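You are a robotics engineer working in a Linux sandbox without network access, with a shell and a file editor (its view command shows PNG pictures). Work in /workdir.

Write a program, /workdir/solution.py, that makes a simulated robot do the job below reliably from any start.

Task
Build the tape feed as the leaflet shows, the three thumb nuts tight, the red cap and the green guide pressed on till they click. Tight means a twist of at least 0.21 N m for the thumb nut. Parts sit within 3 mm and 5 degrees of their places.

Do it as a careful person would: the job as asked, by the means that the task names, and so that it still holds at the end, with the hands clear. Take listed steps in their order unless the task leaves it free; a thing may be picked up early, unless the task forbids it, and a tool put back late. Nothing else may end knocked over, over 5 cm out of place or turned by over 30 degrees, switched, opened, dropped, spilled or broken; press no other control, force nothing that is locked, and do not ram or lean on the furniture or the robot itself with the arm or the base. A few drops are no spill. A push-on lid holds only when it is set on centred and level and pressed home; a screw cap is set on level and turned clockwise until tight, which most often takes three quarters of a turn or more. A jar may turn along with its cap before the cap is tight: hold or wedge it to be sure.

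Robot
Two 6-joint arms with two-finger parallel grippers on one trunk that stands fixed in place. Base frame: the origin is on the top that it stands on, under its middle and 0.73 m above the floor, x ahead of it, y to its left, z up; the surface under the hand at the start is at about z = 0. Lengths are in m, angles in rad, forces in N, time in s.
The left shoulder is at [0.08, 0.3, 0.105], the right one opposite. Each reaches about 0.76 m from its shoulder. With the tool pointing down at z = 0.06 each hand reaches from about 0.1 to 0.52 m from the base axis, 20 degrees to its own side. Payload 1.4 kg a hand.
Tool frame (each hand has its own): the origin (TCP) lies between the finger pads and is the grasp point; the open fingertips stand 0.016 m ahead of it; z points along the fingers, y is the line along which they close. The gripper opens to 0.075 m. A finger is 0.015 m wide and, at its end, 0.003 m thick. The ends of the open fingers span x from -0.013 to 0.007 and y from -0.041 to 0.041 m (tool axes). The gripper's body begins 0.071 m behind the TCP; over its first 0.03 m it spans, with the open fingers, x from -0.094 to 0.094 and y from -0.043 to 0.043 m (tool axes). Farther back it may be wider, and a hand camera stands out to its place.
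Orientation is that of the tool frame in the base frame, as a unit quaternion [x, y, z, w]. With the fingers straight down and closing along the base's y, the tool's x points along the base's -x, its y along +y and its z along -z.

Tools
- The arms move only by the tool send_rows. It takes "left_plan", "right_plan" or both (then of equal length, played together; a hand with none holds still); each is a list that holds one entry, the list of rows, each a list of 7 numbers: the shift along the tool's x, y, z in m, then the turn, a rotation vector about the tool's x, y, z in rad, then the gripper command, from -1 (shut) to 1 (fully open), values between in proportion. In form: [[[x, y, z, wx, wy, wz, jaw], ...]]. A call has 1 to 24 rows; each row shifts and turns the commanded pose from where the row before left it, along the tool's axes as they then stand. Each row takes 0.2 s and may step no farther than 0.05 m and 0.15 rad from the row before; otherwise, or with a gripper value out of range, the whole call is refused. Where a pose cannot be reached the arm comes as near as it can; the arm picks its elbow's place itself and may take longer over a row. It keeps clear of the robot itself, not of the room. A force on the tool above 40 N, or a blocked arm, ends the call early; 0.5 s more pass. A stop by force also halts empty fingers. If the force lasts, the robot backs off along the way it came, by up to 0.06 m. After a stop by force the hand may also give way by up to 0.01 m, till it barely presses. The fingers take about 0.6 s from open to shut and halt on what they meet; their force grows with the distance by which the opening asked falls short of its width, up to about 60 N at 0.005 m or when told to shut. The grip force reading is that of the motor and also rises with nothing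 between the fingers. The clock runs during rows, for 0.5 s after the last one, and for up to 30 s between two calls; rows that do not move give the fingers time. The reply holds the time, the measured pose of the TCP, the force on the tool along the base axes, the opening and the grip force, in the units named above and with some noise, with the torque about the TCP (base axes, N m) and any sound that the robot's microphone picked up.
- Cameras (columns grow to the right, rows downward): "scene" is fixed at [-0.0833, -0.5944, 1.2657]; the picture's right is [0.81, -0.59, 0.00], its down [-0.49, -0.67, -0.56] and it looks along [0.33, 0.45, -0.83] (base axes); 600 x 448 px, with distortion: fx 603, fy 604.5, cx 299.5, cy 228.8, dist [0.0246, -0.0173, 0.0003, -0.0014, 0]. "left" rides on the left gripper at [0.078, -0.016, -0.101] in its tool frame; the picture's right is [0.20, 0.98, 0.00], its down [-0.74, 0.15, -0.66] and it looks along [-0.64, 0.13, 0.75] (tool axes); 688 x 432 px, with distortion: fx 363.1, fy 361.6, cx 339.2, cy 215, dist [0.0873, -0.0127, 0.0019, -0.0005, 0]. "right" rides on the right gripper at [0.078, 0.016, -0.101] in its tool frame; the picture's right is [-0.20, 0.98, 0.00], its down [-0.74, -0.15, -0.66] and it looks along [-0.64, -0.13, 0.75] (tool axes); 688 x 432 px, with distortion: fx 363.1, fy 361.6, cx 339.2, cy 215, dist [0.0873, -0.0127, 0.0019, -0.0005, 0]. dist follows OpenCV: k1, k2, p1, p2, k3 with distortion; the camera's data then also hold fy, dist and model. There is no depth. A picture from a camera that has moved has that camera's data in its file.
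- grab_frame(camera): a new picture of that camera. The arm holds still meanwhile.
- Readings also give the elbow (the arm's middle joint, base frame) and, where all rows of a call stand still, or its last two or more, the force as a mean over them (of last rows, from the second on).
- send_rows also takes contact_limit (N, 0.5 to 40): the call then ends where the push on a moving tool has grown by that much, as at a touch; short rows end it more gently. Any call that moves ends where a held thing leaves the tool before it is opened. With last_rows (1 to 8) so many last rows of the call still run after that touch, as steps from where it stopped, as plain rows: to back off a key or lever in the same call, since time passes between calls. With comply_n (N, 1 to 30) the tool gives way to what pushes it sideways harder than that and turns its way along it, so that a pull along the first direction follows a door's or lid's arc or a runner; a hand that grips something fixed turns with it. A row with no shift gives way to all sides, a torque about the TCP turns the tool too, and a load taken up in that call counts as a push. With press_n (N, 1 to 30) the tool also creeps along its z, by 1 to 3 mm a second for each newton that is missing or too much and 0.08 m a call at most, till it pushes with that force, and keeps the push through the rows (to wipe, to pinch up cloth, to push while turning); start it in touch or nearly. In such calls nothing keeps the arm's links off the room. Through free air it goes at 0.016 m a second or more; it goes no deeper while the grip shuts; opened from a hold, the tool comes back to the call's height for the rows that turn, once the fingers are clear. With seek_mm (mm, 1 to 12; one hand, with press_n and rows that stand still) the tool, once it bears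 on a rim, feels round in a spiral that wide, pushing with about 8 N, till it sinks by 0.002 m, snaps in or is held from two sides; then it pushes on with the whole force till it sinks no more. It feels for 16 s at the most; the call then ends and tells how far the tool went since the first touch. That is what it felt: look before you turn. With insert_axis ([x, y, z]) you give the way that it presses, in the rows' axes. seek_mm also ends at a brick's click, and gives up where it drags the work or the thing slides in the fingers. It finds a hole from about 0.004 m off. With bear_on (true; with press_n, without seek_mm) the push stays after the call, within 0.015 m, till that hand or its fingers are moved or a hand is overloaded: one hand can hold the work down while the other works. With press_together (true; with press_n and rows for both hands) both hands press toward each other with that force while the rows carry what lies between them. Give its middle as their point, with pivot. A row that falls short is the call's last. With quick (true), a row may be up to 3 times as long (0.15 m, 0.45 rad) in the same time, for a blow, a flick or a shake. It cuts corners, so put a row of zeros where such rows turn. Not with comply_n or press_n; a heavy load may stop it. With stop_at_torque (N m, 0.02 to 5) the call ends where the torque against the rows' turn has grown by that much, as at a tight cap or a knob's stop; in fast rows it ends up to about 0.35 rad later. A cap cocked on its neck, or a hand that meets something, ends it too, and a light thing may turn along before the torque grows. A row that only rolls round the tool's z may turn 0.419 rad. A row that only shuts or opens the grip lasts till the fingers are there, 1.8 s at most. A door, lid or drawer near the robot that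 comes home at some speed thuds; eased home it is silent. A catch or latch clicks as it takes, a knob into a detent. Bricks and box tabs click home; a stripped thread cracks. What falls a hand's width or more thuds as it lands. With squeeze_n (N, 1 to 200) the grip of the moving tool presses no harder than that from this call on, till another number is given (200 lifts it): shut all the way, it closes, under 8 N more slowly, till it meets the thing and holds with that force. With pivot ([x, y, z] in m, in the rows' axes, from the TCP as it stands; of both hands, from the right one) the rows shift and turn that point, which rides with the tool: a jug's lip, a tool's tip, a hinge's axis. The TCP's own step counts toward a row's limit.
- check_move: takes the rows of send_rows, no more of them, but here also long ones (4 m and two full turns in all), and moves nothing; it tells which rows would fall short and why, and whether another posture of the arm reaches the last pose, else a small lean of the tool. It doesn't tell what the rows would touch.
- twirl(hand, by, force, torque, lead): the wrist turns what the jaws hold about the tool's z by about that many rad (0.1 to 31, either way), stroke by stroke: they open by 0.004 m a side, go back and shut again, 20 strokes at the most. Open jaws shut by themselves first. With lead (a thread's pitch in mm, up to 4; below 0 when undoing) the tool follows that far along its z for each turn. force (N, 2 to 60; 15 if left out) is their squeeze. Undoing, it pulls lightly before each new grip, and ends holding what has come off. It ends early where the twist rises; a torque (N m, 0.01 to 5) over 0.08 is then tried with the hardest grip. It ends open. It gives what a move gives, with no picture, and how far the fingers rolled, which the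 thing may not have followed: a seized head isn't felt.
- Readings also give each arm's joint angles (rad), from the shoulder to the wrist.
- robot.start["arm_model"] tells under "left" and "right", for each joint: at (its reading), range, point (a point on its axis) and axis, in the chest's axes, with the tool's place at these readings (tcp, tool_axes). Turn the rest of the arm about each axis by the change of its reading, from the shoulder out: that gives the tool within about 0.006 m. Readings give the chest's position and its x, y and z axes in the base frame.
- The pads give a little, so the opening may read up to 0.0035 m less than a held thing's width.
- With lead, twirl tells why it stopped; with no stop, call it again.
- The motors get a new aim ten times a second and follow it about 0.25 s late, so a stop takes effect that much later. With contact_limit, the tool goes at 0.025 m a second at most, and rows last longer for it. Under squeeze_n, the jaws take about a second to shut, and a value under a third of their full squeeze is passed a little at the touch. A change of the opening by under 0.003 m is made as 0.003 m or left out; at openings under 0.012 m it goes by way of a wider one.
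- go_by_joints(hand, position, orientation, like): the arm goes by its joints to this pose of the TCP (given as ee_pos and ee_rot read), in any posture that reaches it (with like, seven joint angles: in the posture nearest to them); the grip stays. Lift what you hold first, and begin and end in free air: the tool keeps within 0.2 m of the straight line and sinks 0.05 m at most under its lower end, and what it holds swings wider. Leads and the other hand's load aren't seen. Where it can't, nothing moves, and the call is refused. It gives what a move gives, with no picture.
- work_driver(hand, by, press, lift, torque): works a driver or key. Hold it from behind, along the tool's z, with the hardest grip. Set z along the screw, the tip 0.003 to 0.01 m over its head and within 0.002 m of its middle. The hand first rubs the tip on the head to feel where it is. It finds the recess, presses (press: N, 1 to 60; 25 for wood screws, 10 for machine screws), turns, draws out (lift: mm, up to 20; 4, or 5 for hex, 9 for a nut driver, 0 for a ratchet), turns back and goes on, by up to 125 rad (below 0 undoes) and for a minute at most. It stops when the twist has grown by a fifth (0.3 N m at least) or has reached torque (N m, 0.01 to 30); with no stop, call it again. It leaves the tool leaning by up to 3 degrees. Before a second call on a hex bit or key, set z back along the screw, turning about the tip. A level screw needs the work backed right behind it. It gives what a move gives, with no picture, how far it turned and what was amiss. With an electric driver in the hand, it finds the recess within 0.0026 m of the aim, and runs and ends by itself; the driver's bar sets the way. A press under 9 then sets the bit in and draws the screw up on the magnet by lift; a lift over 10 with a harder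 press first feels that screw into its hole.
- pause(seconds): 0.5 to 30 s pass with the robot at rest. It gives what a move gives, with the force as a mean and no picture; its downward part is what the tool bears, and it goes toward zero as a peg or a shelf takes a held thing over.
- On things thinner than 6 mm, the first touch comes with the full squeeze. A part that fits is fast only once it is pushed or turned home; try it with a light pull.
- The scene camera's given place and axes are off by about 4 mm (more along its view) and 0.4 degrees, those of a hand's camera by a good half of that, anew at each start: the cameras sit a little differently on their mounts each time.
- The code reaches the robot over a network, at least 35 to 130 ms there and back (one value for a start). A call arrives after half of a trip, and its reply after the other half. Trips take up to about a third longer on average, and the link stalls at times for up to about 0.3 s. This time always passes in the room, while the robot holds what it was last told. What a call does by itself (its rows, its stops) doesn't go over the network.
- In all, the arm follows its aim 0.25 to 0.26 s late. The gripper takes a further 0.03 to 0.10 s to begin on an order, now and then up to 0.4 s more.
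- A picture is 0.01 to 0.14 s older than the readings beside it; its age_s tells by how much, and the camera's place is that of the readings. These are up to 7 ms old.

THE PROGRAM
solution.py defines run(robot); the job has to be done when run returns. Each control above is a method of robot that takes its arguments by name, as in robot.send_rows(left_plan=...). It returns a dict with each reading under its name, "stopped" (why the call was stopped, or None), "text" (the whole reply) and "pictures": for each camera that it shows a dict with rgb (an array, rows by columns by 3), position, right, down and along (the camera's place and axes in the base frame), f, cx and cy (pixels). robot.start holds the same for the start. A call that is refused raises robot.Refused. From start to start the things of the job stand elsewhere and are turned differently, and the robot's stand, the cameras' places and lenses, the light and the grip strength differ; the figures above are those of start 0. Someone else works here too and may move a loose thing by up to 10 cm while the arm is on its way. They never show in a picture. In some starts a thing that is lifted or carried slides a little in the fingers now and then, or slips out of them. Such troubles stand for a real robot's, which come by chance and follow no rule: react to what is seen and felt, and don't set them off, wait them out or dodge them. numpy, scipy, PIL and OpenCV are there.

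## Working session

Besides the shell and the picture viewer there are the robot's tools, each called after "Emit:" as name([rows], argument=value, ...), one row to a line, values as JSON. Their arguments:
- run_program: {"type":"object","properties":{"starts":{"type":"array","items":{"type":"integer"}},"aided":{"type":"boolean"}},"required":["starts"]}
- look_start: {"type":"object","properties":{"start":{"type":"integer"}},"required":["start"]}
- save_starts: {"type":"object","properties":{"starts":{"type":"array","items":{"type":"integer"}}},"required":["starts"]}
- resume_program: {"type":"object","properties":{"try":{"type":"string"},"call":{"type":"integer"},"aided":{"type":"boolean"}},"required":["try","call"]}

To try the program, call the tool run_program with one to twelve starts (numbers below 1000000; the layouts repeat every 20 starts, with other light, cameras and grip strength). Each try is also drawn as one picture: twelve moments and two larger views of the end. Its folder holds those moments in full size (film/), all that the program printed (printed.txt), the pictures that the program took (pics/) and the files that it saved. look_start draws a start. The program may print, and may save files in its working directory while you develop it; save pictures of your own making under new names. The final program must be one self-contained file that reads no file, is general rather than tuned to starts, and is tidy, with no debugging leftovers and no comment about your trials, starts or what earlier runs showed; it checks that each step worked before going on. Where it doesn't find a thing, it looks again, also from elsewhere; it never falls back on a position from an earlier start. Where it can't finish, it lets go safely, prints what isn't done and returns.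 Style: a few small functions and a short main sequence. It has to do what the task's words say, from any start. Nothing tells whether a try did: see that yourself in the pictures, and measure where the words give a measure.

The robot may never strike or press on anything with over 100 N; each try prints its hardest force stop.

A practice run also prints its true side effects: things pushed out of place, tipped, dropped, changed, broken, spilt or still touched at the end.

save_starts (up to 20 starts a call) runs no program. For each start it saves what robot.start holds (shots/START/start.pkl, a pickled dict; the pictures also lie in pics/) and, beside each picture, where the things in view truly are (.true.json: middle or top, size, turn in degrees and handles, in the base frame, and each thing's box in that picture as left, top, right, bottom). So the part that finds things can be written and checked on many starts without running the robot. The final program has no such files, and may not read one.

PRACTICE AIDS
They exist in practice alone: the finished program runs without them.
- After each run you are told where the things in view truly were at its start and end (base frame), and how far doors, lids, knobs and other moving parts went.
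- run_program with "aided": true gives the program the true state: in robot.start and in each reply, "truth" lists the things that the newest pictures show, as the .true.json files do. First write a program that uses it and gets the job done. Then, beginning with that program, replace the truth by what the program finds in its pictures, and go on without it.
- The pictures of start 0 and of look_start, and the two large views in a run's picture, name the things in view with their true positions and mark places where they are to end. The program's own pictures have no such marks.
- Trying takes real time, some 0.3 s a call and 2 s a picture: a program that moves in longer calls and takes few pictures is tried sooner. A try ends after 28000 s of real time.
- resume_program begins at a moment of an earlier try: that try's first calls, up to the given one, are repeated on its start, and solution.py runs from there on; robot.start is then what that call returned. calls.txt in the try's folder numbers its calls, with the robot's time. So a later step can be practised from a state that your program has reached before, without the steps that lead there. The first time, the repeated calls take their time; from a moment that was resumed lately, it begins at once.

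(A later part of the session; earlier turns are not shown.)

```bash
cd /workdir; cat dev/src/30_vision.py dev/src/40_arm.py
```

```text
# ---------------------------------------------------------------- pictures


class View:
    """A picture, the pose of its camera, and the solids of the hand that took it."""

    def __init__(self, picture, gain=1):
        axes = np.array([picture[k] for k in ("right", "down", "along")]).T
        self.camera = pose(picture["position"], Rotation.from_matrix(axes).as_matrix())
        self.focal = np.array([picture["f"], picture.get("fy", picture["f"])])
        self.centre = np.array([picture["cx"], picture["cy"]])
        self.dist = np.array(picture.get("dist", np.zeros(5)), float)
        self.rgb = cv2.GaussianBlur(np.float32(picture["rgb"] * gain), (0, 0), 0.6)
        self.size = np.array(self.rgb.shape[1::-1]) * (1, 0.8)       # below that the palm hides all
        self.hand = []

    def project(self, points):
        x, y, z = np.moveaxis(carry(inv(self.camera), points), -1, 0)
        x, y = x / np.maximum(z, 1e-3), y / np.maximum(z, 1e-3)
        k1, k2, p1, p2, k3 = self.dist
        r = np.minimum(x * x + y * y, 3)
        bulge = 1 + r * (k1 + r * (k2 + r * k3))
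        bent = [x * bulge + 2 * p1 * x * y + p2 * (r + 2 * x * x),
                y * bulge + 2 * p2 * x * y + p1 * (r + 2 * y * y)]
        return np.stack(bent, -1) * self.focal + self.centre

    def cast(self, pixels, height):
        """The points at that height which the pixels show."""
        flat = (np.reshape(pixels, (-1, 1, 2)) - self.centre) / self.focal
        flat = cv2.undistortPoints(flat, np.eye(3), self.dist)[:, 0]
        rays = np.c_[flat, np.ones(len(flat))] @ self.camera[:3, :3].T
        return self.camera[:3, 3] + rays * (height - self.camera[2, 3]) / np.minimum(rays[:, 2:], -1e-3)

    def sample(self, pixels):
        return cv2.remap(self.rgb, np.float32(pixels), None, cv2.INTER_LINEAR, borderMode=cv2.BORDER_REPLICATE)

    def grid(self, stride):
        """Evenly spread pixels that the hand does not cover."""
        pixels = np.mgrid[4:self.size[0]:stride, 4:self.size[1]:stride].reshape(2, -1).T
        return pixels[self.sees(self.cast(pixels, 0))]

    def sees(self, points, bodies=()):
        """Which points are in the picture and hidden neither by the hand nor by the bodies."""
        eye = self.camera[:3, 3]
        pixels = self.project(points)
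        seen = ((pixels > 3) & (pixels < self.size - 4)).all(1) & ((points - eye) @ self.camera[:3, 2] > 0.02)
        rays = (points - eye) / norm(points - eye, axis=1)[:, None]
        for margin, group in ((0.7 * MM, self.hand), (-0.2 * MM, bodies)):
            for solid, where in group:
                near = seen & (norm(np.cross(carry(where, solid.middle) - eye, rays), axis=1) < solid.radius + MM)
                if near.any():
                    back = inv(where)
                    seen[near] = ~solid.hides(carry(back, points[near]), carry(back, eye), margin)
        return seen

    def outline(self, bodies, blockers=()):
        """Points on the visible edges of the bodies, the piece of edge that each stands for, and its hue."""
        rows = []
        for solid, where in bodies:
            edges = solid.outline(carry(inv(where), self.camera[:3, 3]))
            rows.append(np.c_[carry(where, edges[:, :3]), edges[:, 3:] @ where[:3, :3].T,
                              np.tile(solid.hue, (len(edges), 1))])
        rows = np.vstack(rows)
        rows = rows[self.sees(rows[:, :3], [*bodies, *blockers])]
        return rows[:, :3], rows[:, 3:6], rows[:, 6:]

    def edges(self, points, pieces, hues, reach):
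        """For each point: the edge's normal, its length, and the offset and contrast of the picture's edge."""
        pixels = self.project(points)
        along = self.project(points + pieces / 2) - self.project(points - pieces / 2)
        length = norm(along, axis=1) + 1e-9
        along /= length[:, None]
        normal = along[:, ::-1] * (1, -1)
        offsets = np.arange(-reach - 1.5, reach + 1.6, 0.5)
        line = pixels[:, None] + offsets[:, None] * normal[:, None]
        colour = sum(self.sample(line + s * along[:, None]) for s in (-1, 0, 1)) / 765
        logs = np.log(colour + 0.012)
        leeway = np.maximum(0.2, 0.06 + 0.5 * norm(hues, axis=1))[:, None]
        strange = norm(logs[..., ::2] - logs[..., 1:2] - hues[:, None], axis=2) / leeway
        belongs = np.nan_to_num(np.exp(-np.minimum(strange[:, 6:], strange[:, :-6]) ** 4), nan=1)
        colour = 2 * colour - colour.mean(2, keepdims=True)
        slope = norm(colour[:, 4:] - colour[:, :-4], axis=2)
        before, at, after, offsets = slope[:, :-2], slope[:, 1:-1], slope[:, 2:], offsets[3:-3]
        peaks = belongs * at * (at > before) * (at >= after) * np.exp(-0.5 * (offsets / reach) ** 2)
        best = np.arange(len(points)), peaks.argmax(1)
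        shift = (before - after)[best] / np.minimum((before + after - 2 * at)[best], -1e-9) / 4
        contrast = peaks[best] / (colour.mean((1, 2)) + 0.1)
        bleed = 0.35 * np.tanh((logs[:, 6:] - logs[:, :-6]).mean(2)[best] / 2)       # light spills into the dark side
        return normal, np.minimum(length, 4), offsets[best[1]] + np.clip(shift, -0.3, 0.3) + bleed, contrast


@dataclass
class Match:
    shift: np.ndarray       # twist in the frame of the fit
    spread: np.ndarray      # its covariance
    support: float          # share of the visible outline that lies on an edge
    length: float           # length of the visible outline in pixels


def fit(bodies, frame, spread, view, blockers=(), reach=6, shift=np.zeros(6)):
    """Shifts the bodies, by a twist in frame with that prior covariance, onto the edges in the view."""
    prior = np.linalg.inv(spread)
    for reach in (*np.geomspace(reach, 2, 3 + (reach > 10)).round(), 2):
        moved = frame @ step(shift)
        points, pieces, hues = view.outline([(solid, moved @ inv(frame) @ where) for solid, where in bodies], blockers)
        if not len(points):
            return Match(np.zeros(6), spread, 0, 0)
        normal, length, offset, contrast = view.edges(points, pieces, hues, reach)
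        local, pixels = carry(inv(moved), points), view.project(points)
        slopes = np.array([((view.project(carry(moved @ step(d), local)) - pixels) * normal).sum(1) / 1e-5
                           for d in np.eye(6) * 1e-5]).T
        trust = length * np.clip(contrast / 0.3 - 0.15, 0, 1) / 6
        trust *= min(1, 60 / (trust.sum() + 1e-9))
        change = np.zeros(6)
        for scale in np.geomspace(reach, 0.3 * reach, 5):
            weight = trust / (1 + ((offset - slopes @ change) / scale) ** 2) ** 2
            normal = slopes.T @ (slopes * weight[:, None]) + prior
            change = np.linalg.solve(normal, slopes.T @ (weight * offset) - prior @ shift)
        shift = twist(frame, moved @ step(change))
    hits = (np.abs(offset - slopes @ change) < 1) * np.clip(contrast / 0.12 - 0.4, 0, 1)
    return Match(shift, np.linalg.inv(normal), hits @ length / length.sum(), length.sum())


def spread_of(mm, degrees):
    return np.diag(np.r_[np.broadcast_to(mm, 3) * MM, np.broadcast_to(degrees, 3) * DEG] ** 2)


# ---------------------------------------------------------------- the arms

OPEN = 0.075
LAG = np.array([3.5, 8, 7, 4.5, 4.5, 4]) * 1e-3     # by which friction keeps a moving joint behind its aim
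SHAKE = LAG * (2, -2, 2, -2, 2, 2)                  # stirs every joint, but the tool only a little
# What the readings miss (joint zeros, sag, play, the stand, the tool, and a local rest): means and standard deviations.
EXPECTED = np.r_[[0] * 6, 0, -7, -6, -21, -33, 0, [0] * 10, -13, [0] * 13] * 1e-3
UNKNOWN = np.r_[25, 15, 15, 50, 30, 45, [7] * 6, [1.5] * 6, 10, 10, 4, 8, 8, 20,
                [0.7] * 3, [3] * 3, [0.5] * 3, [2] * 3] * 1e-3
FLIP = np.diag([-1.0, 1, -1])


class Setback(Exception):
    """A step did not work; it is planned anew from what is seen."""


class Chain:
    """Kinematics of an arm: a swing, three joints in one plane, the wrist's yaw and its roll."""

    def __init__(self, model, chest):
        at, self.limits, points, axes = (np.delete(model[k], 2, 0) for k in ("at", "range", "point", "axis"))
        wrist = points[5] + axes[5] * ((points[4] - points[5]) @ axes[5])
        flat = [complex(p[2], norm((p - points[0])[:2])) for p in (*points[1:4], wrist)]
        self.foot = points[0] * (1, 1, 0) + chest
        self.shoulder = flat[0]
        self.links = np.diff(flat) * np.exp(-1j * np.cumsum(at[1:4]))
        self.limits += (0.025, -0.025)
        self.limits[2, 0] = 0.3 - np.angle(self.links[1] / self.links[0])
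        self.wrist = np.array(model["tool_axes"]) @ (wrist - model["tcp"])

    def forward(self, q):
        flat = self.shoulder + self.links @ np.exp(1j * np.cumsum(q[1:4]))
        swing = pose(self.foot, (0, 0, -q[0])) @ pose((flat.imag, 0, flat.real), (0, q[1:4].sum() - np.pi, 0))
        hand = pose(turn=(q[4] - np.pi / 2, 0, 0)) @ pose(turn=(0, 0, q[5])) @ pose(-FLIP @ self.wrist, FLIP)
        return swing @ hand

    def joints(self, tool):
        """Joint angles for one pose or many; out of reach, those of the stretched arm."""
        x, y, z = (tool[..., :3, :3] @ self.wrist + tool[..., :3, 3] - self.foot).T
        swing = -np.arctan2(y, x)
        rows = (tool[..., :3, :3] @ FLIP).T
        level = (rows[:, 0] + 1j * rows[:, 1]) * np.exp(1j * swing)
        pitch = np.arctan2(level[2].real, rows[2, 2]) + np.pi
        upper, fore, last = self.links
        span = z + 1j * np.hypot(x, y) - self.shoulder - last * np.exp(1j * pitch)
        bend = (abs(span) ** 2 - abs(upper) ** 2 - abs(fore) ** 2) / (2 * abs(upper * fore))
        elbow = np.arccos(np.clip(bend, -1, 1)) - np.angle(fore / upper)
        lift = np.angle(span / (upper + fore * np.exp(1j * elbow)))
        return np.array([swing, lift, elbow, pitch - lift - elbow, np.arccos(np.clip(level[2].imag, -1, 1)),
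                         np.arctan2(level[0].imag, level[1].imag)]).T

    def levers(self, q):
        """The torque of the hand's weight about each joint, as a share of the largest."""
        heights = [carry(self.forward(q + d), np.array([-0.02, 0, -0.13]))[2] for d in np.eye(7, 6) * 1e-4]
        return (heights[:6] - heights[6]) / 1e-4 / 0.3


def find_mount(view, told, width):
    """The camera's pose on the hand, from where its view shows the fingers."""
    def fitted(shift):
        view.camera = told @ pose(np.array(shift) * MM)
        match = fit(fingers(width, sections=3), view.camera, spread_of(5, 0.3), view, reach=12)
        return match.support, view.camera @ inv(step(match.shift))

    return max(map(fitted, itertools.product((-4, 0, 4), (-4, 0, 4), (-6, 0, 6))), key=lambda pair: pair[0])[1]


class Arm:
    """An arm with its camera. A Kalman filter learns from every picture where the tool truly is."""

    def __init__(self, robot, side):
        self.robot, self.side = robot, side
        self.chain = Chain(robot.start["arm_model"][side], robot.start["chest position"])
        self.error, self.doubt = EXPECTED, np.diag(UNKNOWN ** 2)
        self.base, self.jaw, self.bias, self.rows, self.heard = EYE, OPEN, np.zeros(6), [], ""
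        self.kind = self.hold = None        # of the held part, and its pose in the tool's frame
        self.mishaps = []                   # postures in which a step went wrong
        self.note(robot.start)
        self.command = self.seen_at = self.q
        view = View(robot.start["pictures"][side])
        self.mount = view.camera = find_mount(view, inv(self.chain.forward(self.q)) @ view.camera, self.width)
        grey = np.array([carry(where, solid.middle) for solid, where in fingers(self.width, sections=3)[2::3]])
        grey = view.project(grey)[:, None] + np.mgrid[-15:16:3, -15:16:3].reshape(2, -1).T
        self.gain = 45 / np.median(view.sample(grey), axis=(0, 1))

    def note(self, reply):
        turn = Rotation.from_quat(reply[f"{self.side}_ee_rot"]).as_matrix()
        self.q = self.chain.joints(pose(reply[f"{self.side}_ee_pos"], turn))
        self.width, self.twist = reply[f"{self.side}_width"], reply[f"{self.side}_torque"][2]
        self.reply, self.heard = reply, reply.get("heard") or self.heard
        return reply

    @property
    def clicked(self):
        return "snap" in self.heard or "click" in self.heard

    def posture(self):
        """The joint readings, and to which side the motors take up their play."""
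        return self.q, np.clip((self.command - self.q) / 0.005, -1, 1)

    def actual(self, q, play, error):
        q = q + error[:6] + error[6:12] * self.chain.levers(q) + error[12:18] * play
        return self.base @ step(error[18:24]) @ self.chain.forward(q) @ step(error[24:30] + error[30:])

    @property
    def tool(self):
        return self.actual(*self.posture(), self.error)

    def held(self, tool):
        return [Part(self.kind, tool @ self.hold)] if self.kind else []

    @property
    def limits(self):
        """The lowest and the highest joint readings; the stops lie at true angles."""
        low, high = self.chain.limits.T
        return np.maximum(low, low - self.error[:6]), np.minimum(high, high - self.error[:6])

    def slack(self, q):
        low, high = self.limits
        return np.minimum(q - low, high - q).min(-1)

    def rough_joints(self, tools):
        error = self.error
        tools = inv(self.base @ step(error[18:24])) @ tools @ inv(step(error[24:30] + error[30:]))
        return self.chain.joints(tools) - error[:6]

    def joints(self, tool):
        """The joint readings at which the tool truly has that pose, or comes near it."""
        q, (low, high) = self.rough_joints(tool), self.limits
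        q -= self.error[6:12] * self.chain.levers(q)
        q[1:4] += max(low[2] - q[2], 0) * np.array([-0.5, 1, -0.5])     # out of reach, the hand draws in but stays as high
        return np.clip(q, low, high)

    def snap(self):
        view = View(self.robot.grab_frame(camera=self.side)["pictures"][self.side], self.gain)
        view.arm, view.posture, view.width = self, self.posture(), self.width
        return self.aim(view)

    def aim(self, view):
        view.tool = self.actual(*view.posture, self.error)
        view.camera, view.hand = view.tool @ self.mount, fingers(view.width, view.tool)
        return view

    def learn(self, view, measure):
        """Corrects the tool's pose in the view; measure turns its covariance into a Match of the world."""
        fade = np.ones(len(UNKNOWN))
        fade[30:] = np.exp(-norm(view.posture[0] - self.seen_at) / 0.4)
        self.error, self.seen_at = self.error * fade, view.posture[0]
        self.doubt = self.doubt * np.outer(fade, fade) + np.diag((1 - fade ** 2) * UNKNOWN ** 2)
        tool = self.aim(view).tool
        slopes = np.array([twist(tool, self.actual(*view.posture, self.error + d))
                           for d in np.eye(len(UNKNOWN)) * 1e-5]).T / 1e-5
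        spread = slopes @ self.doubt @ slopes.T
        match = measure(spread)
        gain = self.doubt @ slopes.T @ np.linalg.inv(spread)
        self.error = self.error + gain @ twist(step(match.shift), EYE)
        self.doubt = self.doubt - gain @ (spread - match.spread) @ gain.T
        self.aim(view)
        return match

    def align(self, view, landmarks, blockers=()):
        """Learns from the landmarks in a view. If they fit badly, it doubts what it knew and searches more widely."""
        def measure(spread, starts=np.zeros((1, 6))):
            reach = np.clip(1000 * np.sqrt(spread.diagonal() @ (16, 16, 16, 0.3, 0.3, 0.3)), 5, 20)
            return max((fit(landmarks, view.tool, spread, view, blockers, reach, np.linalg.cholesky(spread) @ start)
                        for start in starts), key=lambda match: match.support)

        known = self.error, self.doubt
        match = self.learn(view, measure)
        if match.support < 0.5 and match.length > 300:
            learnt = (self.error, self.doubt) if match.support > 0.4 else known
            self.error, self.doubt = known[0], known[1] + np.diag((0.3 * UNKNOWN) ** 2)
            wider = self.learn(view, lambda spread: measure(spread, np.r_[np.eye(7, 6), -np.eye(6)]))
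            if wider.support > max(match.support + 0.1, 0.5):
                return wider
            self.error, self.doubt = learnt
            self.aim(view)
        return match

    def lead(self, aims, pace=1.0):
        """Lines up the rows that take the command through the joint aims."""
        for aim in aims:
            for n in itertools.count(1):
                way = [self.chain.forward(q) for q in np.linspace(self.command, aim, n + 1)]
                steps = np.array([twist(a, b) for a, b in zip(way, way[1:])])
                if (norm(steps.reshape(-1, 2, 3), axis=2) < np.array([0.04, 0.14]) * pace).all():
                    break
            self.rows += [[*row, 2 * self.jaw / OPEN - 1] for row in steps.round(9).tolist()]
            self.command = aim

    def send(self, **options):
        rows, self.rows = self.rows, []
        for i in range(0, len(rows), 24):
            reply = self.note(self.robot.send_rows(**{f"{self.side}_plan": [rows[i:i + 24]]}, **options))
            if reply["stopped"] or any("out of reach" in key for key in reply):
                self.reset()
                if reply["stopped"]:
                    raise Setback(reply["stopped"])
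                break
        return reply

    def play(self, aims, pace=1.0, **options):
        self.lead([*aims, aims[-1], aims[-1]], pace)
        return self.send(**options)

    def reset(self):
        """Makes the command known again: it drifts while the arm waits, and some calls move it."""
        tool = self.chain.forward(self.q)
        with suppress(self.robot.Refused):
            self.note(self.robot.go_by_joints(hand=self.side, position=tool[:3, 3].tolist(),
                                              orientation=Rotation.from_matrix(tool[:3, :3]).as_quat().tolist(),
                                              like=self.reply[f"{self.side}_joint angles"]))
            self.command, self.bias = self.chain.joints(tool), np.zeros(6)

    def follow(self, tools, pace=1.0, **options):
        """Moves the tool through poses that lie close together, leading each joint by its lag."""
        aims = np.array([self.joints(tool) for tool in tools]) + self.bias
        moves = np.diff(aims, axis=0)
        ahead = np.clip(5 * moves / (np.abs(moves).max(1, keepdims=True) + 1e-9), -1, 1)
        led = aims[1:] + ahead * (LAG - self.error[12:18])
        self.lead([*led, led[-1], led[-1], aims[-1]], pace)
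        return self.send(**options)

    def slide(self, start, goal, pace=0.5):
        way = twist(start, goal)
        n = int(max(norm(way[:3]) / 0.012, norm(way[3:]) / 0.1)) + 1
        self.follow([start @ step(way * i / n) for i in range(n + 1)], pace)

    def rise(self, height):
        self.slide(self.tool, raised(self.tool, height))

    def settle(self, goal, within, tries):
        """Shakes the joints free of their friction until the tool rests at the goal."""
        aim = self.joints(goal)
        for _ in range(tries):
            if norm((goal - self.tool)[:3, 3] * (1, 1, 0.35)) < within:
                break
            self.play([aim + self.bias + SHAKE * s for s in (1, -0.85, 0.7, -0.55, 0.4, -0.2, 0)])
            self.bias = self.bias + 0.5 * np.clip(aim - self.q, -1.5 * LAG, 1.5 * LAG)

    def set_jaw(self, width):
        """Lines up the rows in which the fingers open or shut."""
        self.jaw = min(width, OPEN)
        self.lead([self.command] * 2)

    def grip(self, goal, squeeze):
        """Shuts the fingers; where the hand has come to rest too high or too low, it makes up for that and grips anew."""
        opening = self.jaw
        for last in (False, False, True):
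            self.set_jaw(0)
            self.send(squeeze_n=squeeze)
            miss = (goal - self.tool)[2, 3]
            if last or abs(miss) < 3 * MM:
                break
            self.set_jaw(opening)
            self.lead([self.chain.joints(raised(self.chain.forward(self.command), np.clip(miss, -5 * MM, 5 * MM)))] * 3)

    def release(self, width):
        """Lines up the rows in which the hand stops pushing and then opens."""
        self.kind = None
        self.lead([self.q] * 2)
        self.set_jaw(width)

    def press(self, force, rows):
        self.lead([self.command] * rows)
        self.send(press_n=force, insert_axis=(-self.tool[2, :3]).tolist())
        self.reset()

    def overview(self, swing):
        """Joint angles at which the camera looks down from high up, the arm swung outward by some degrees."""
        s = 1 if self.side == "left" else -1
        return np.array([-s * swing * DEG, 0.12, 1.62, 1.3, np.pi / 2 - 0.5 * s, 1.42 * s])

    def sweep(self):
        """Stops at postures from which the camera sees this arm's half of the table, then parks."""
        for swing in np.arange(92 if self.side == "left" else 50, -35, -21):
            self.play([self.overview(swing)])
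            yield
        self.play([self.overview(70)])
```

```bash
cd /workdir; cat dev/src/50_find.py dev/src/55_parts.py dev/src/60_bench.py
```

```text
# ---------------------------------------------------------------- finding the things


def find_fixture(views):
    """The fixture's pose and a rough correction of each arm's tool, from where the views show wood."""
    arms = list(dict.fromkeys(view.arm for view in views))
    pixels = [view.grid(14) for view in views]
    colours = [view.sample(grid[None])[0] + 1 for view, grid in zip(views, pixels)]
    wood = np.clip(np.log(np.vstack(colours)) @ (4, 0, -4) - 0.4, 0, 1)
    scale = np.r_[0.1, 0.2, 0.2, [0.015] * 3, [0.06] * 3, [0.015] * 3, [0.06] * 3]

    def misfit(x, blur):
        shifts = dict(zip(arms, x[3:].reshape(2, 6)))
        for view in views:
            view.camera = inv(pose((*x[:2], 0), (0, 0, x[2]))) @ view.tool @ step(shifts[view.arm]) @ view.arm.mount
        points = np.vstack([view.cast(grid, 0.013) for view, grid in zip(views, pixels)])
        board, plate = (np.tanh(np.maximum(s.corners.min(0) - points, points - s.corners.max(0))[:, :2].max(1) / blur)
                        for s in (BOARD, PLATE))
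        return np.r_[(plate - board) / 2 - wood, x[2:] / scale[2:]]

    starts = [np.r_[x, y, yaw, np.zeros(12)] for x in (0.25, 0.31, 0.37) for y in np.arange(-0.25, 0.3, 0.05)
              for yaw in (-0.2, 0, 0.2)]
    x = min(starts, key=lambda x: norm(misfit(x, 0.03)))
    for blur in (0.025, 0.01, 0.004):
        x = least_squares(misfit, x, x_scale=scale, args=[blur], ftol=1e-3).x
    return pose((*x[:2], 0), (0, 0, x[2])), dict(zip(arms, x[3:].reshape(2, 6)))


def calibrate(views):
    """Finds the fixture and lets each arm learn its errors from the views."""
    fixture, guesses = find_fixture(views)
    for view in views:
        view.arm.base = inv(fixture)
        view.arm.aim(view)
    views = sorted(views, key=lambda view: -len(view.outline(placed([PLATE]))[0]))
    for arm, guess in guesses.items():
        own = [view for view in views if view.arm is arm]
        arm.learn(own[0], lambda spread: Match(twist(step(guess), EYE), spread_of(5, 1), 1, 0))
        for doubt in (arm.doubt, arm.doubt):
            arm.doubt = doubt
            for view in own:
                arm.align(view, placed(FIXTURE), placed([LEAFLET]))
    return fixture


GROUND = Terrain(placed([BOARD, PLATE, *STAND[:3]]))


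class Sight:
    """The paint at every few pixels of a view, where neither the hand nor the given bodies are in the way."""

    def __init__(self, view, bodies, stride=3):
        self.view, self.stride = view, stride
        self.pixels = np.mgrid[4:view.size[1] - 4:stride, 4:view.size[0] - 4:stride][::-1].transpose(1, 2, 0)
        self.points = view.cast(self.pixels, -5 * MM).reshape(*self.pixels.shape[:2], 3)
        self.open = (np.abs(view.cast(self.pixels, 0.035)[:, :2] - (0.05, 0)) < (0.28, 0.6)).all(1).reshape(self.pixels.shape[:2])
        self.open[self.open] = view.sees(self.points[self.open], bodies)
        logs = np.log(view.sample(self.pixels) + 3)
        table = np.array([*PAINTS.values(), *SHADED.values()])
        width = 0.07 + 0.12 * norm(table[:, :2], axis=1)
        misfit = (norm(logs[..., None, ::2] - logs[..., None, 1:2] - table[:, :2], axis=3) / width) ** 2
        hue = misfit[..., :len(PAINTS)].argmin(2)
        level = logs.mean(2) - np.median(np.r_[(logs.mean(2) - table[hue, 2])[self.open & (hue < 2)], 5.14])
        misfit += ((np.clip(level, -1.1, 0.3)[..., None] - table[:, 2]) / 0.25) ** 2 + 4 * np.log(width)
        on_plate = (np.abs(view.cast(self.pixels, 0.016)[:, :2]) < PLATE.corners.max(0)[:2] + 4 * MM).all(1).reshape(hue.shape)
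        misfit[~on_plate, 2] += 9
        misfit[on_plate, -1] += 2
        self.paint = np.array([*PAINTS, *SHADED])[misfit.argmin(2)]

    def covered(self, part, points, margin=0):
        eye = self.view.camera[:3, 3]
        back = inv(part.bodies[0][1])
        points, eye = carry(back, points), carry(back, eye)
        return np.any([solid.hides(points, eye, margin) for solid in part.kind.solids], axis=0)

    def around(self, part, scale=1.3):
        """Index of some hundred samples round the part."""
        size = scale * part.kind.radius * self.view.focal[0] / max(norm(part.place - self.view.camera[:3, 3]), 0.05)
        middle, size = (self.view.project(part.place)[::-1] - 4) / self.stride, 1.25 * size / self.stride
        return tuple(slice(max(int(m - size), 0), max(int(m + size) + 2, 0), int(size / 14) + 1) for m in middle)

    def compare(self, part):
        """How well the part's silhouette and paint agree, and the shift from one to the other."""
        window = self.around(part)
        free = self.open[window]
        patches = cv2.connectedComponents(np.uint8(np.pad(np.isin(self.paint[window], part.kind.paints) & free, 1)))[1]
        points, patches = self.points[window][free], patches[1:-1, 1:-1][free]
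        shape = self.covered(part, points) if len(points) else free[free]
        near = norm(np.cross(part.place - self.view.camera[:3, 3], unit(points - self.view.camera[:3, 3])), axis=1)
        eye, ends = (carry(inv(part.pose), p) for p in (self.view.camera[:3, 3], points))
        face = eye + (ends - eye) * ((np.sign(eye[2]) * part.kind.height / 2 - eye[2]) / (ends - eye)[:, 2:])
        solid = norm(face[:, :2], axis=1) >= part.kind.solids[0].bore
        shape &= solid
        blob = np.isin(patches, patches[shape & (patches > 0)]) & (near < 1.25 * part.kind.radius) & solid
        if not shape.any() or not blob.any():
            return 0, np.zeros(3)
        pixels = self.pixels[window][free]
        seen, expected = self.view.cast([pixels[blob].mean(0), pixels[shape].mean(0)], part.place[2])
        return (shape & blob).sum() / (shape | blob).sum(), seen - expected

    def strike(self, part):
        """Leaves the part's silhouette out from now on."""
        window = tuple(slice(s.start, s.stop) for s in self.around(part))
        free = self.open[window]
        if free.any():
            free[free.copy()] = ~self.covered(part, self.points[window][free], 1.2 * MM)


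def rest(part):
    """Lowers or lifts the part onto the ground."""
    skin = part.kind.skin @ part.pose[:3, :3].T
    part.pose = raised(part.pose, (GROUND.height(part.place + 0.8 * skin) - part.place[2] - skin[:, 2]).max())
    return part


def downhill(place, radius):
    """Direction of the step in the ground near a place, or None."""
    offsets = np.array(circle(radius, 0))
    heights = GROUND.height(place + offsets)
    return unit((heights.mean() - heights) @ offsets) if np.ptp(heights) > MM else None


def roller_kind(view, part, blockers):
    """Tells the rubber roller from the others by the colour of its waist, where that shows."""
    waist = carry(part.pose, np.vstack([circle(12.5, z) for z in (-6, 0, 6)]) * MM)
    waist = waist[view.sees(waist, part.bodies + blockers)]
    if len(waist) < 22:
        return part.kind
    red, green, _ = np.median(view.sample(view.project(waist)[None])[0], axis=0)
    return RUBBER if red > 1.28 * green else ROLLER


def refine(sight, part, blockers):
    """The part fitted to the edges in the sight, how well its paint agrees, and how well its edges."""
    level = min(norm(part.pose[2, :3] - turn[2, :3]) for turn in part.kind.rests) < 0.03
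    spread = spread_of((3, 3, 0.7), (0.5, 0.5, 10)) if level else spread_of((3, 3, 2), 8)
    frame = pose(part.place)
    match = fit(part.bodies, frame, spread, sight.view, blockers, 5)
    part = Part(part.kind, frame @ step(match.shift) @ inv(frame) @ part.pose)
    shown = sight.view.sees(carry(part.pose, part.kind.skin[::5]), blockers).mean()
    overlap = sight.compare(part)[0]
    part.score = overlap * (0.3 + 0.7 * match.support) * (0.35 + 0.65 * shown) + 0.04 * level
    if part.kind in (ROLLER, RUBBER) and part.score > 0.5:
        part.kind = roller_kind(sight.view, part, blockers)
    return part, overlap, match.support


def guesses(sight, kind, pixel):
    """Poses of a kind near a pixel, rated by their silhouettes."""
    def slid(part, steps):
        for _ in range(steps):
            part.score, shift = sight.compare(rest(part))
            part.pose = pose(shift) @ part.pose
        return part

    place = sight.view.cast(pixel, 0.01 + kind.height / 2)[0]
    first = slid(Part(kind, pose(place) @ kind.rests[0]), 4)
    if first.score < (0.12 if len(kind.rests) > 7 else 0.3):
        return []
    down = downhill(first.place, kind.radius)
    tips = [EYE] if down is None else [pose(turn=np.cross((0, 0, 1), down) * angle)
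                                      for angle in np.arange(0, 1, 0.25) * min(1, 0.02 / kind.radius) ** 1.2]
    turns = [tip @ turn for tip in tips for turn in (kind.rests if tip is tips[0] or kind is GUIDE else kind.rests[:1])]
    return [slid(Part(kind, pose(first.place) @ turn), 3) for turn in turns]


def detect(sight, kinds, blockers):
    """The parts of these kinds that the sight shows."""
    found = []
    for paint in dict.fromkeys(kind.paints[0] for kind in kinds):
        tried = np.zeros(sight.open.shape, np.uint8)
        for _ in range(12):
            mask = cv2.morphologyEx(np.uint8(sight.paint == paint), cv2.MORPH_CLOSE, np.ones((3, 3))) * sight.open
            depth = cv2.distanceTransform(mask, cv2.DIST_L2, 3) * (tried == 0)
            seed = np.unravel_index(depth.argmax(), depth.shape)
            if depth[seed] < 1.9:
                break
            cv2.circle(tried, tuple(map(int, seed[::-1])), int(2 * depth[seed] + 2), 1, -1)
            rated = [part for kind in kinds if kind.paints[0] == paint for part in guesses(sight, kind, sight.pixels[seed])]
            rated = sorted((part for part in rated if part.score > 0.4), key=lambda part: -part.score)[:6]
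            best = max((refine(sight, part, blockers)[0] for part in rated), key=lambda part: part.score, default=None)
            if best and best.score > 0.5:
                found.append(best)
                sight.strike(best)
    return found


# ---------------------------------------------------------------- what is where

TIPS = np.vstack([solid.skin(3 * MM) for solid in FINGERS[1][:2]])
SHANKS = np.vstack([solid.skin(6 * MM) for solid in FINGERS[1][2:]])
BODY = np.vstack([solid.skin(12 * MM) for solid in PALM])
MOTOR = WRIST.skin(12 * MM)


def headroom(arm, terrain, tool, opening, wide=0, q=None):
    """How far a hand may sink before it comes too close to the terrain or to the foot of its arm."""
    def both(points):
        points = points + (0, opening / 2, 0)
        return np.vstack([points, points * (1, -1, 1)])

    q = arm.joints(tool) if q is None else q
    body = carry(arm.chain.forward(q), BODY) - arm.chain.foot
    over_foot = body[norm(body[:, :2], axis=1) < 0.07, 2] - 0.075
    motor = pose((-0.044, 0, 0), (0, 0, q[5])) @ pose((0.044, 0, 0))
    groups = ((both(TIPS), 2, 1.5), (both(SHANKS), 4, 2), (BODY, 9, 5), (carry(motor, MOTOR), 9, 5))
    return min(over_foot.min(initial=1), *(terrain.headroom(carry(tool, points), margin + wide) - gap * MM
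                                           for points, margin, gap in groups))


def bodies_of(parts):
    return [body for part in parts for body in part.bodies]


def gap(one, two):
    return norm(one.place - two.place) - one.kind.radius - two.kind.radius


def same_place(one, two):
    """Whether two sightings cannot be of different parts."""
    return any(solid.distance(carry(inv(where), a.place[None]))[0] < 0.45 * min(a.kind.height, a.kind.width * MM)
               for a, b in ((one, two), (two, one)) for solid, where in b.bodies)


class Bench:
    """The arms, the parts that lie about, and those that are built in."""

    def __init__(self, robot):
        self.arms = [Arm(robot, "left"), Arm(robot, "right")]
        self.loose, self.built, self.last_seen, self.vain_searches = [], [], np.zeros(3), []
        self.origin = None      # where the held part lay
        for arm in self.arms:
            arm.jaw = 0
            arm.reset()
            arm.play([arm.overview(30), arm.overview(70)])
        views = [arm.snap() for arm in self.arms for _ in arm.sweep()]
        self.fixed = placed([LEAFLET]) + placed(FEET, inv(calibrate(views)))
        self.ground = Terrain(placed(FIXTURE + STAND) + self.fixed)
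        self.working = self.arms[-1]
        for view in views:
            self.review(view.arm.aim(view))

    def terrain(self, without=None):
        return Terrain(bodies_of(part for part in self.loose + self.built if part is not without), self.ground)

    def around(self, part):
        """What is in the way of a hand that grasps the part; the fingers pass a small one on both sides."""
        return self.terrain(part if part.kind.radius < 0.04 else None)

    def lacks(self, kind):
        return sum(part.kind is kind for part in self.loose + self.built) < kind.count

    def look(self, arm, held=()):
        """Takes a picture, from which the arm learns where it is and the bench where the parts are."""
        view = arm.snap()
        arm.align(view, placed(FIXTURE) + bodies_of(self.built), self.fixed + bodies_of([*self.loose, *held]))
        return view

    def review(self, view):
        """Brings the list of loose parts up to date with a view."""
        kept = [part for part in self.loose if part.mounted]
        known = self.fixed + placed(FIXTURE[2:]) + bodies_of(self.built + kept)
        sight = Sight(view, known)
        for part in sorted((part for part in self.loose if not part.mounted), key=lambda part: -part.kind.radius):
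            others = known + bodies_of(other for other in self.loose if other is not part)
            if view.sees(carry(part.pose, part.kind.skin[::5]), others).mean() > 0.4:
                fresh, overlap, support = refine(sight, part, others)
                if overlap < 0.35:
                    continue
                part.score *= 0.9
                if overlap * support < 0.7:
                    kept += [part, fresh]
                    continue
                part.pose, part.kind, part.score = fresh.pose, fresh.kind, max(part.score, fresh.score)
            kept.append(part)
            if part.score > 0.7:
                sight.strike(part)
        wanted = [kind for kind in KINDS if sum(part.kind is kind for part in self.built) < kind.count]
        self.loose = []
        for part in sorted(kept + detect(sight, wanted, known), key=lambda part: -part.score - part.mounted):
            twin = next((other for other in self.loose if same_place(part, other)), None)
            if twin and {twin.kind, part.kind} == {ROLLER, RUBBER}:
                twin.kind = roller_kind(view, replace(twin, kind=RUBBER), known)
            elif not twin and (part.kind in wanted or part.kind is RUBBER):
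                self.loose.append(part)
```

```bash
cd /workdir; cat dev/src/70_plan.py dev/src/90_main.py
```

```text
# ---------------------------------------------------------------- planning

ROOMY, TIGHT, LET_GO = 16 * MM, 10 * MM, 7 * MM         # by how much the jaws are wider than the part


@dataclass(eq=False)
class Seat:
    """Where a part is to be put. From that far above, its pin or socket guides it."""
    kind: Kind
    pose: np.ndarray
    depth: float = 0

    def offset(self, part):
        """How far a part is beside the seat and above it, and by what angle it leans."""
        off = part.place - self.pose[:3, 3]
        return norm(off[:2]), off[2], min(lean(part.pose @ like) for like in part.kind.alike[[0, -1]])

    def covers(self, part):
        return part.kind is self.kind and self.offset(part)[0] < 0.015

    def bears(self, part):
        aside, above, leans = self.offset(part)
        return aside < 2.5 * MM and above < self.depth and leans < 12 * DEG

    def holds(self, part):
        aside, above, leans = self.offset(part)
        return aside < 2 * MM and abs(above) < 2.5 * MM and leans < 4 * DEG


@dataclass
class Stance:
    cost: float
    grasp: np.ndarray       # the tool's pose in the part's frame
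    lift: float             # by how much the hand has to stay higher than that
    opening: float


@dataclass
class Move:
    cost: float
    arm: Arm
    part: Part
    pick: Stance
    seat: Seat
    put: Stance


def cheapest(moves):
    return min(filter(None, moves), key=lambda move: move.cost, default=None)


def stance(arm, terrain, thing, grasp, rise, lift_cost, most_lift, openings):
    """The easiest of the like ways to hold a part or a seat's part by that grasp, or None."""
    grasps = thing.kind.alike @ grasp
    tools = thing.pose @ grasps
    q = arm.rough_joints(tools)
    slack = np.minimum(arm.slack(q), arm.slack(arm.rough_joints(raised(tools, rise))) + 0.05)
    leans = np.arccos(np.clip(-tools[:, 2, 2], -1, 1))
    costs = np.clip(1 - slack / 0.3, 0, 1) ** 2 + leans ** 2 + 3 * np.abs(tools[:, 2, 1]) + 0.1 * np.abs(q - arm.q).max(1)
    costs += sum(np.exp(-norm(q - mishap, axis=1) / 0.6) for mishap in arm.mishaps)
    costs[(slack < 0.06) | (leans > 64 * DEG)] = np.inf
    best = None
    for i in np.argsort(costs):
        if costs[i] >= (best.cost if best else np.inf):
            break
        aim = arm.joints(tools[i])
        for more, wide, extra in openings:
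            opening = thing.kind.width * MM + more
            lift = max(0, -headroom(arm, terrain, tools[i], opening, wide, aim))
            cost = costs[i] + extra + lift * lift_cost
            if lift <= most_lift and cost < (best.cost if best else np.inf):
                best = Stance(cost, grasps[i], lift, opening)
            if not lift:
                break
    return best


def pick_stance(arm, terrain, part, grasp, leeway=0):
    most = (7.5 if part.kind is GUIDE or part.kind is NUT and lean(part.pose) > 2 else 3.5) * MM + leeway
    return stance(arm, terrain, part, grasp, 0.03, 150, most, [(ROOMY, 2, 0), (ROOMY, 0, 0.4), (TIGHT, 0, 1)])


def stroke(arm, seat, goal):
    """Poses of the tool round a nut, clockwise, from as far back to as far on as the arm gets."""
    tools = np.array([seat.pose @ pose(turn=(0, 0, -angle)) @ inv(seat.pose) @ goal for angle in np.arange(-32, 33) / 8])
    barred = arm.slack(arm.rough_joints(tools)) < 0.04
    barred[32] = False
    return tools[~barred & (barred.cumsum() == barred.cumsum()[32])]


def put_stance(arm, terrain, seat, grasp):
    screws = seat.kind is NUT and seat.depth
    most = 0 if screws else max(seat.depth - 12 * MM, 3 * MM)
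    put = stance(arm, terrain, seat, grasp, seat.depth + 0.012, 40, most, [(LET_GO, 1, 0), (LET_GO, 0, 0.3)])
    if put and screws:
        put.cost += 0.7 * max(0, 13 - len(stroke(arm, seat, seat.pose @ put.grasp)))
    return put


def spare_seats(terrain, part, near, *other_turns):
    """Free, level places to set the part down, in each attitude; the best come first."""
    spots = np.mgrid[-170:171:20, -440:441:20, 0:1].reshape(3, -1).T * MM
    rings = spots[:, None] + np.vstack([circle(r, 0, sides=24) for r in np.arange(0, part.kind.radius + 0.06, 0.008)])
    heights, radii = terrain.height(rings, 4), norm(rings[0] - spots[0], axis=1)
    uneven = (np.abs(heights - heights[:, :1]) > MM) & (radii < part.kind.radius + 8 * MM)
    free = np.where(heights > heights[:, :1] + 0.012, radii, 1).min(1) - part.kind.radius
    merit = np.minimum(free, 0.05) - 0.3 * norm(spots[:, :2] - near[:2], axis=1)
    chosen = []
    for i in np.argsort(-merit):
        if len(chosen) < 10 and heights[i, 0] < 0.012 and not uneven[i].any() and all(norm(spots[i] - s) > 0.05 for s in chosen):
            chosen.append(spots[i])
    turns = [turn for turn in part.kind.rests if turn[2, 2] > -0.1]
    groups = [turn for turn in turns if turn[2, 2] > 0.9], [turn for turn in turns if turn[2, 2] <= 0.9], other_turns
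    return [Seat(part.kind, rest(Part(part.kind, pose(spot) @ turn)).pose) for group in groups for spot in chosen for turn in group]


def plan(bench, part, seat, due=True):
    """The move that takes the part to its seat, if it is due, or else to a spare one from where it can go on."""
    around, empty, grasps = bench.around(part), bench.terrain(part), part.kind.grasps
    keys = [(arm, side, n) for arm in bench.arms for side, n in grasps]
    picks = {key: pick_stance(key[0], around, part, grasps[key[1:]]) for key in keys}
    puts = {key: put_stance(key[0], empty, seat, grasps[key[1:]]) for key in keys
            if abs(key[2]) < (1 if part.kind is NUT else 9)}
    if not any(picks.values()) or due and not any(puts.values()):
        return None

    def easiest(goal, options):
        return cheapest(Move(pick.cost + put.cost + 0.017 * n * n, arm, part, pick, goal, put)
                        for (arm, _, n), pick, put in options if pick and put)

    def set_down(spare, arm, side, n):
        """A part that is let go with a small lean rights itself."""
        for off in (0, -1, 1, -2, 2):
            if put := (side, n + off) in grasps and put_stance(arm, empty, spare, grasps[side, n + off]):
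                return replace(put, cost=put.cost + 0.5 * abs(off))

    if part.mounted and seat.bears(part):
        return easiest(seat, ((key, pick, pick) for key, pick in picks.items() if abs(key[2]) < 3))
    best = easiest(seat, ((key, picks[key], put) for key, put in puts.items() if due))
    between = np.mean([carry(arm.base, arm.chain.foot + (0.2, 0, 0)) for arm in bench.arms], axis=0)
    for spare in spare_seats(bench.terrain(), part, between) if not best or best.cost > 4 else ():
        onward = easiest(seat, ((key, pick_stance(key[0], empty, spare, grasps[key[1:]]), put)
                                for key, put in puts.items() if put))
        ahead = 2.5 + (onward.cost if onward else 20 + 3 * lean(spare.pose))
        if not best or ahead < best.cost:
            first = easiest(spare, ((key, pick, set_down(spare, *key)) for key, pick in picks.items() if pick))
            if first and (not best or first.cost + ahead < best.cost):
                best = replace(first, cost=first.cost + ahead)
    return best


# ---------------------------------------------------------------- the job


def on(pin, kind, foot, hollow=0):
    """The seat on a pin of a part whose hole begins that far above its foot."""
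    x, y, top = PINS[pin]
    return Seat(kind, pose(np.array([x, y, foot]) * MM) @ inv(kind.foot), (top - foot - hollow) * MM)


ROLLER_PINS, PILLARS = ("far pin", "middle pin", "near pin"), ("far pillar", "near pillar")
LEAFLET_STEPS = [
    [*(on(pin, SPACER, DECK) for pin in ROLLER_PINS), on("spindle", RING, DECK)],
    [on("spindle", PLATTER, DECK + 10)],
    [on("spindle", REEL, DECK + 13)],
    [on("spindle", COVER, DECK + 20, hollow=12.5)],
    [on("middle pin", RUBBER, DECK + 10)],
    [on("far pin", ROLLER, DECK + 10), on("near pin", ROLLER, DECK + 10)],
    [on(pin, SLEEVE, DECK) for pin in PILLARS],
    [Seat(BRIDGE, pose((0, -0.048, (DECK + 42) * MM)), (PINS["far pillar"][2] - DECK - 38) * MM)],
    [on("spindle", NUT, DECK + 49), *(on(pin, NUT, DECK + 46) for pin in PILLARS)],
    [Seat(GUIDE, pose((0, -0.152, (DECK + 19.5) * MM)), 10 * MM), on("middle pin", CAP, DECK + 46)],
]


def parts_for(bench, seat):
    parts = [part for part in bench.loose if part.kind is seat.kind]
    return [part for part in parts if part.mounted and seat.covers(part)] or [part for part in parts if not part.mounted]


def next_move(bench, seats, tilt):
    """The easiest move towards the first seat; failing that, after a search, one that clears a neighbour away."""
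    seat = seats[0]
    for _ in search(bench, seats, tilt):
        if move := cheapest(plan(bench, part, seat) for part in parts_for(bench, seat)):
            return move
    if not parts_for(bench, seat):
        raise Setback(f"the {seat.kind.name} is not to be seen")
    pairs = itertools.product([*parts_for(bench, seat), Part(seat.kind, seat.pose)], bench.loose)
    for part, other in sorted(pairs, key=lambda pair: gap(*pair)):
        later = next(later for seats in LEAFLET_STEPS for later in seats if later.kind is other.kind)
        if other is not part and not other.mounted and gap(part, other) < 0.08 and (move := plan(bench, other, later, False)):
            return move
    raise Setback(f"there is no way to the {seat.kind.name}")


def empty_seats(bench, seats):
    return [seat for seat in seats if not any(map(seat.covers, bench.built))]


def fill(bench, seats):
    """Fills the seats of one step of the leaflet; tells whether that worked."""
    for tilt in [20, 0, 35] * (3 + 2 * len(seats)):
        if not (seats := empty_seats(bench, seats)):
            break
        try:
            free_hand(bench)
            move = next_move(bench, seats, tilt)
            take_hold(bench, move)
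            if move.seat is seats[0]:
                install(bench, move)
            else:
                move.arm.rise(0.03)
                set_aside(bench, move.arm, move.seat, move.put)
        except Setback as setback:
            print(f"Trying anew: {setback}.")
            bench.working.mishaps.append(bench.working.q)
            seats.append(seats.pop(0))
    return not empty_seats(bench, seats)


def run(robot):
    bench = Bench(robot)
    for arm in bench.arms[::-1]:
        with suppress(Setback):
            peer(bench, np.array(PINS["middle pin"]) * (MM, MM, 0), 20, [arm])
    done = all(fill(bench, seats) for seats in LEAFLET_STEPS)
    for tidy_up in (free_hand, free_hand, lambda bench: park(bench, bench.working)):
        with suppress(Setback):
            tidy_up(bench)
    left = [seat.kind.name for seats in LEAFLET_STEPS for seat in empty_seats(bench, seats)]
    print("The tape feed is built." if done else f"Not built in: {', '.join(left)}.")
```

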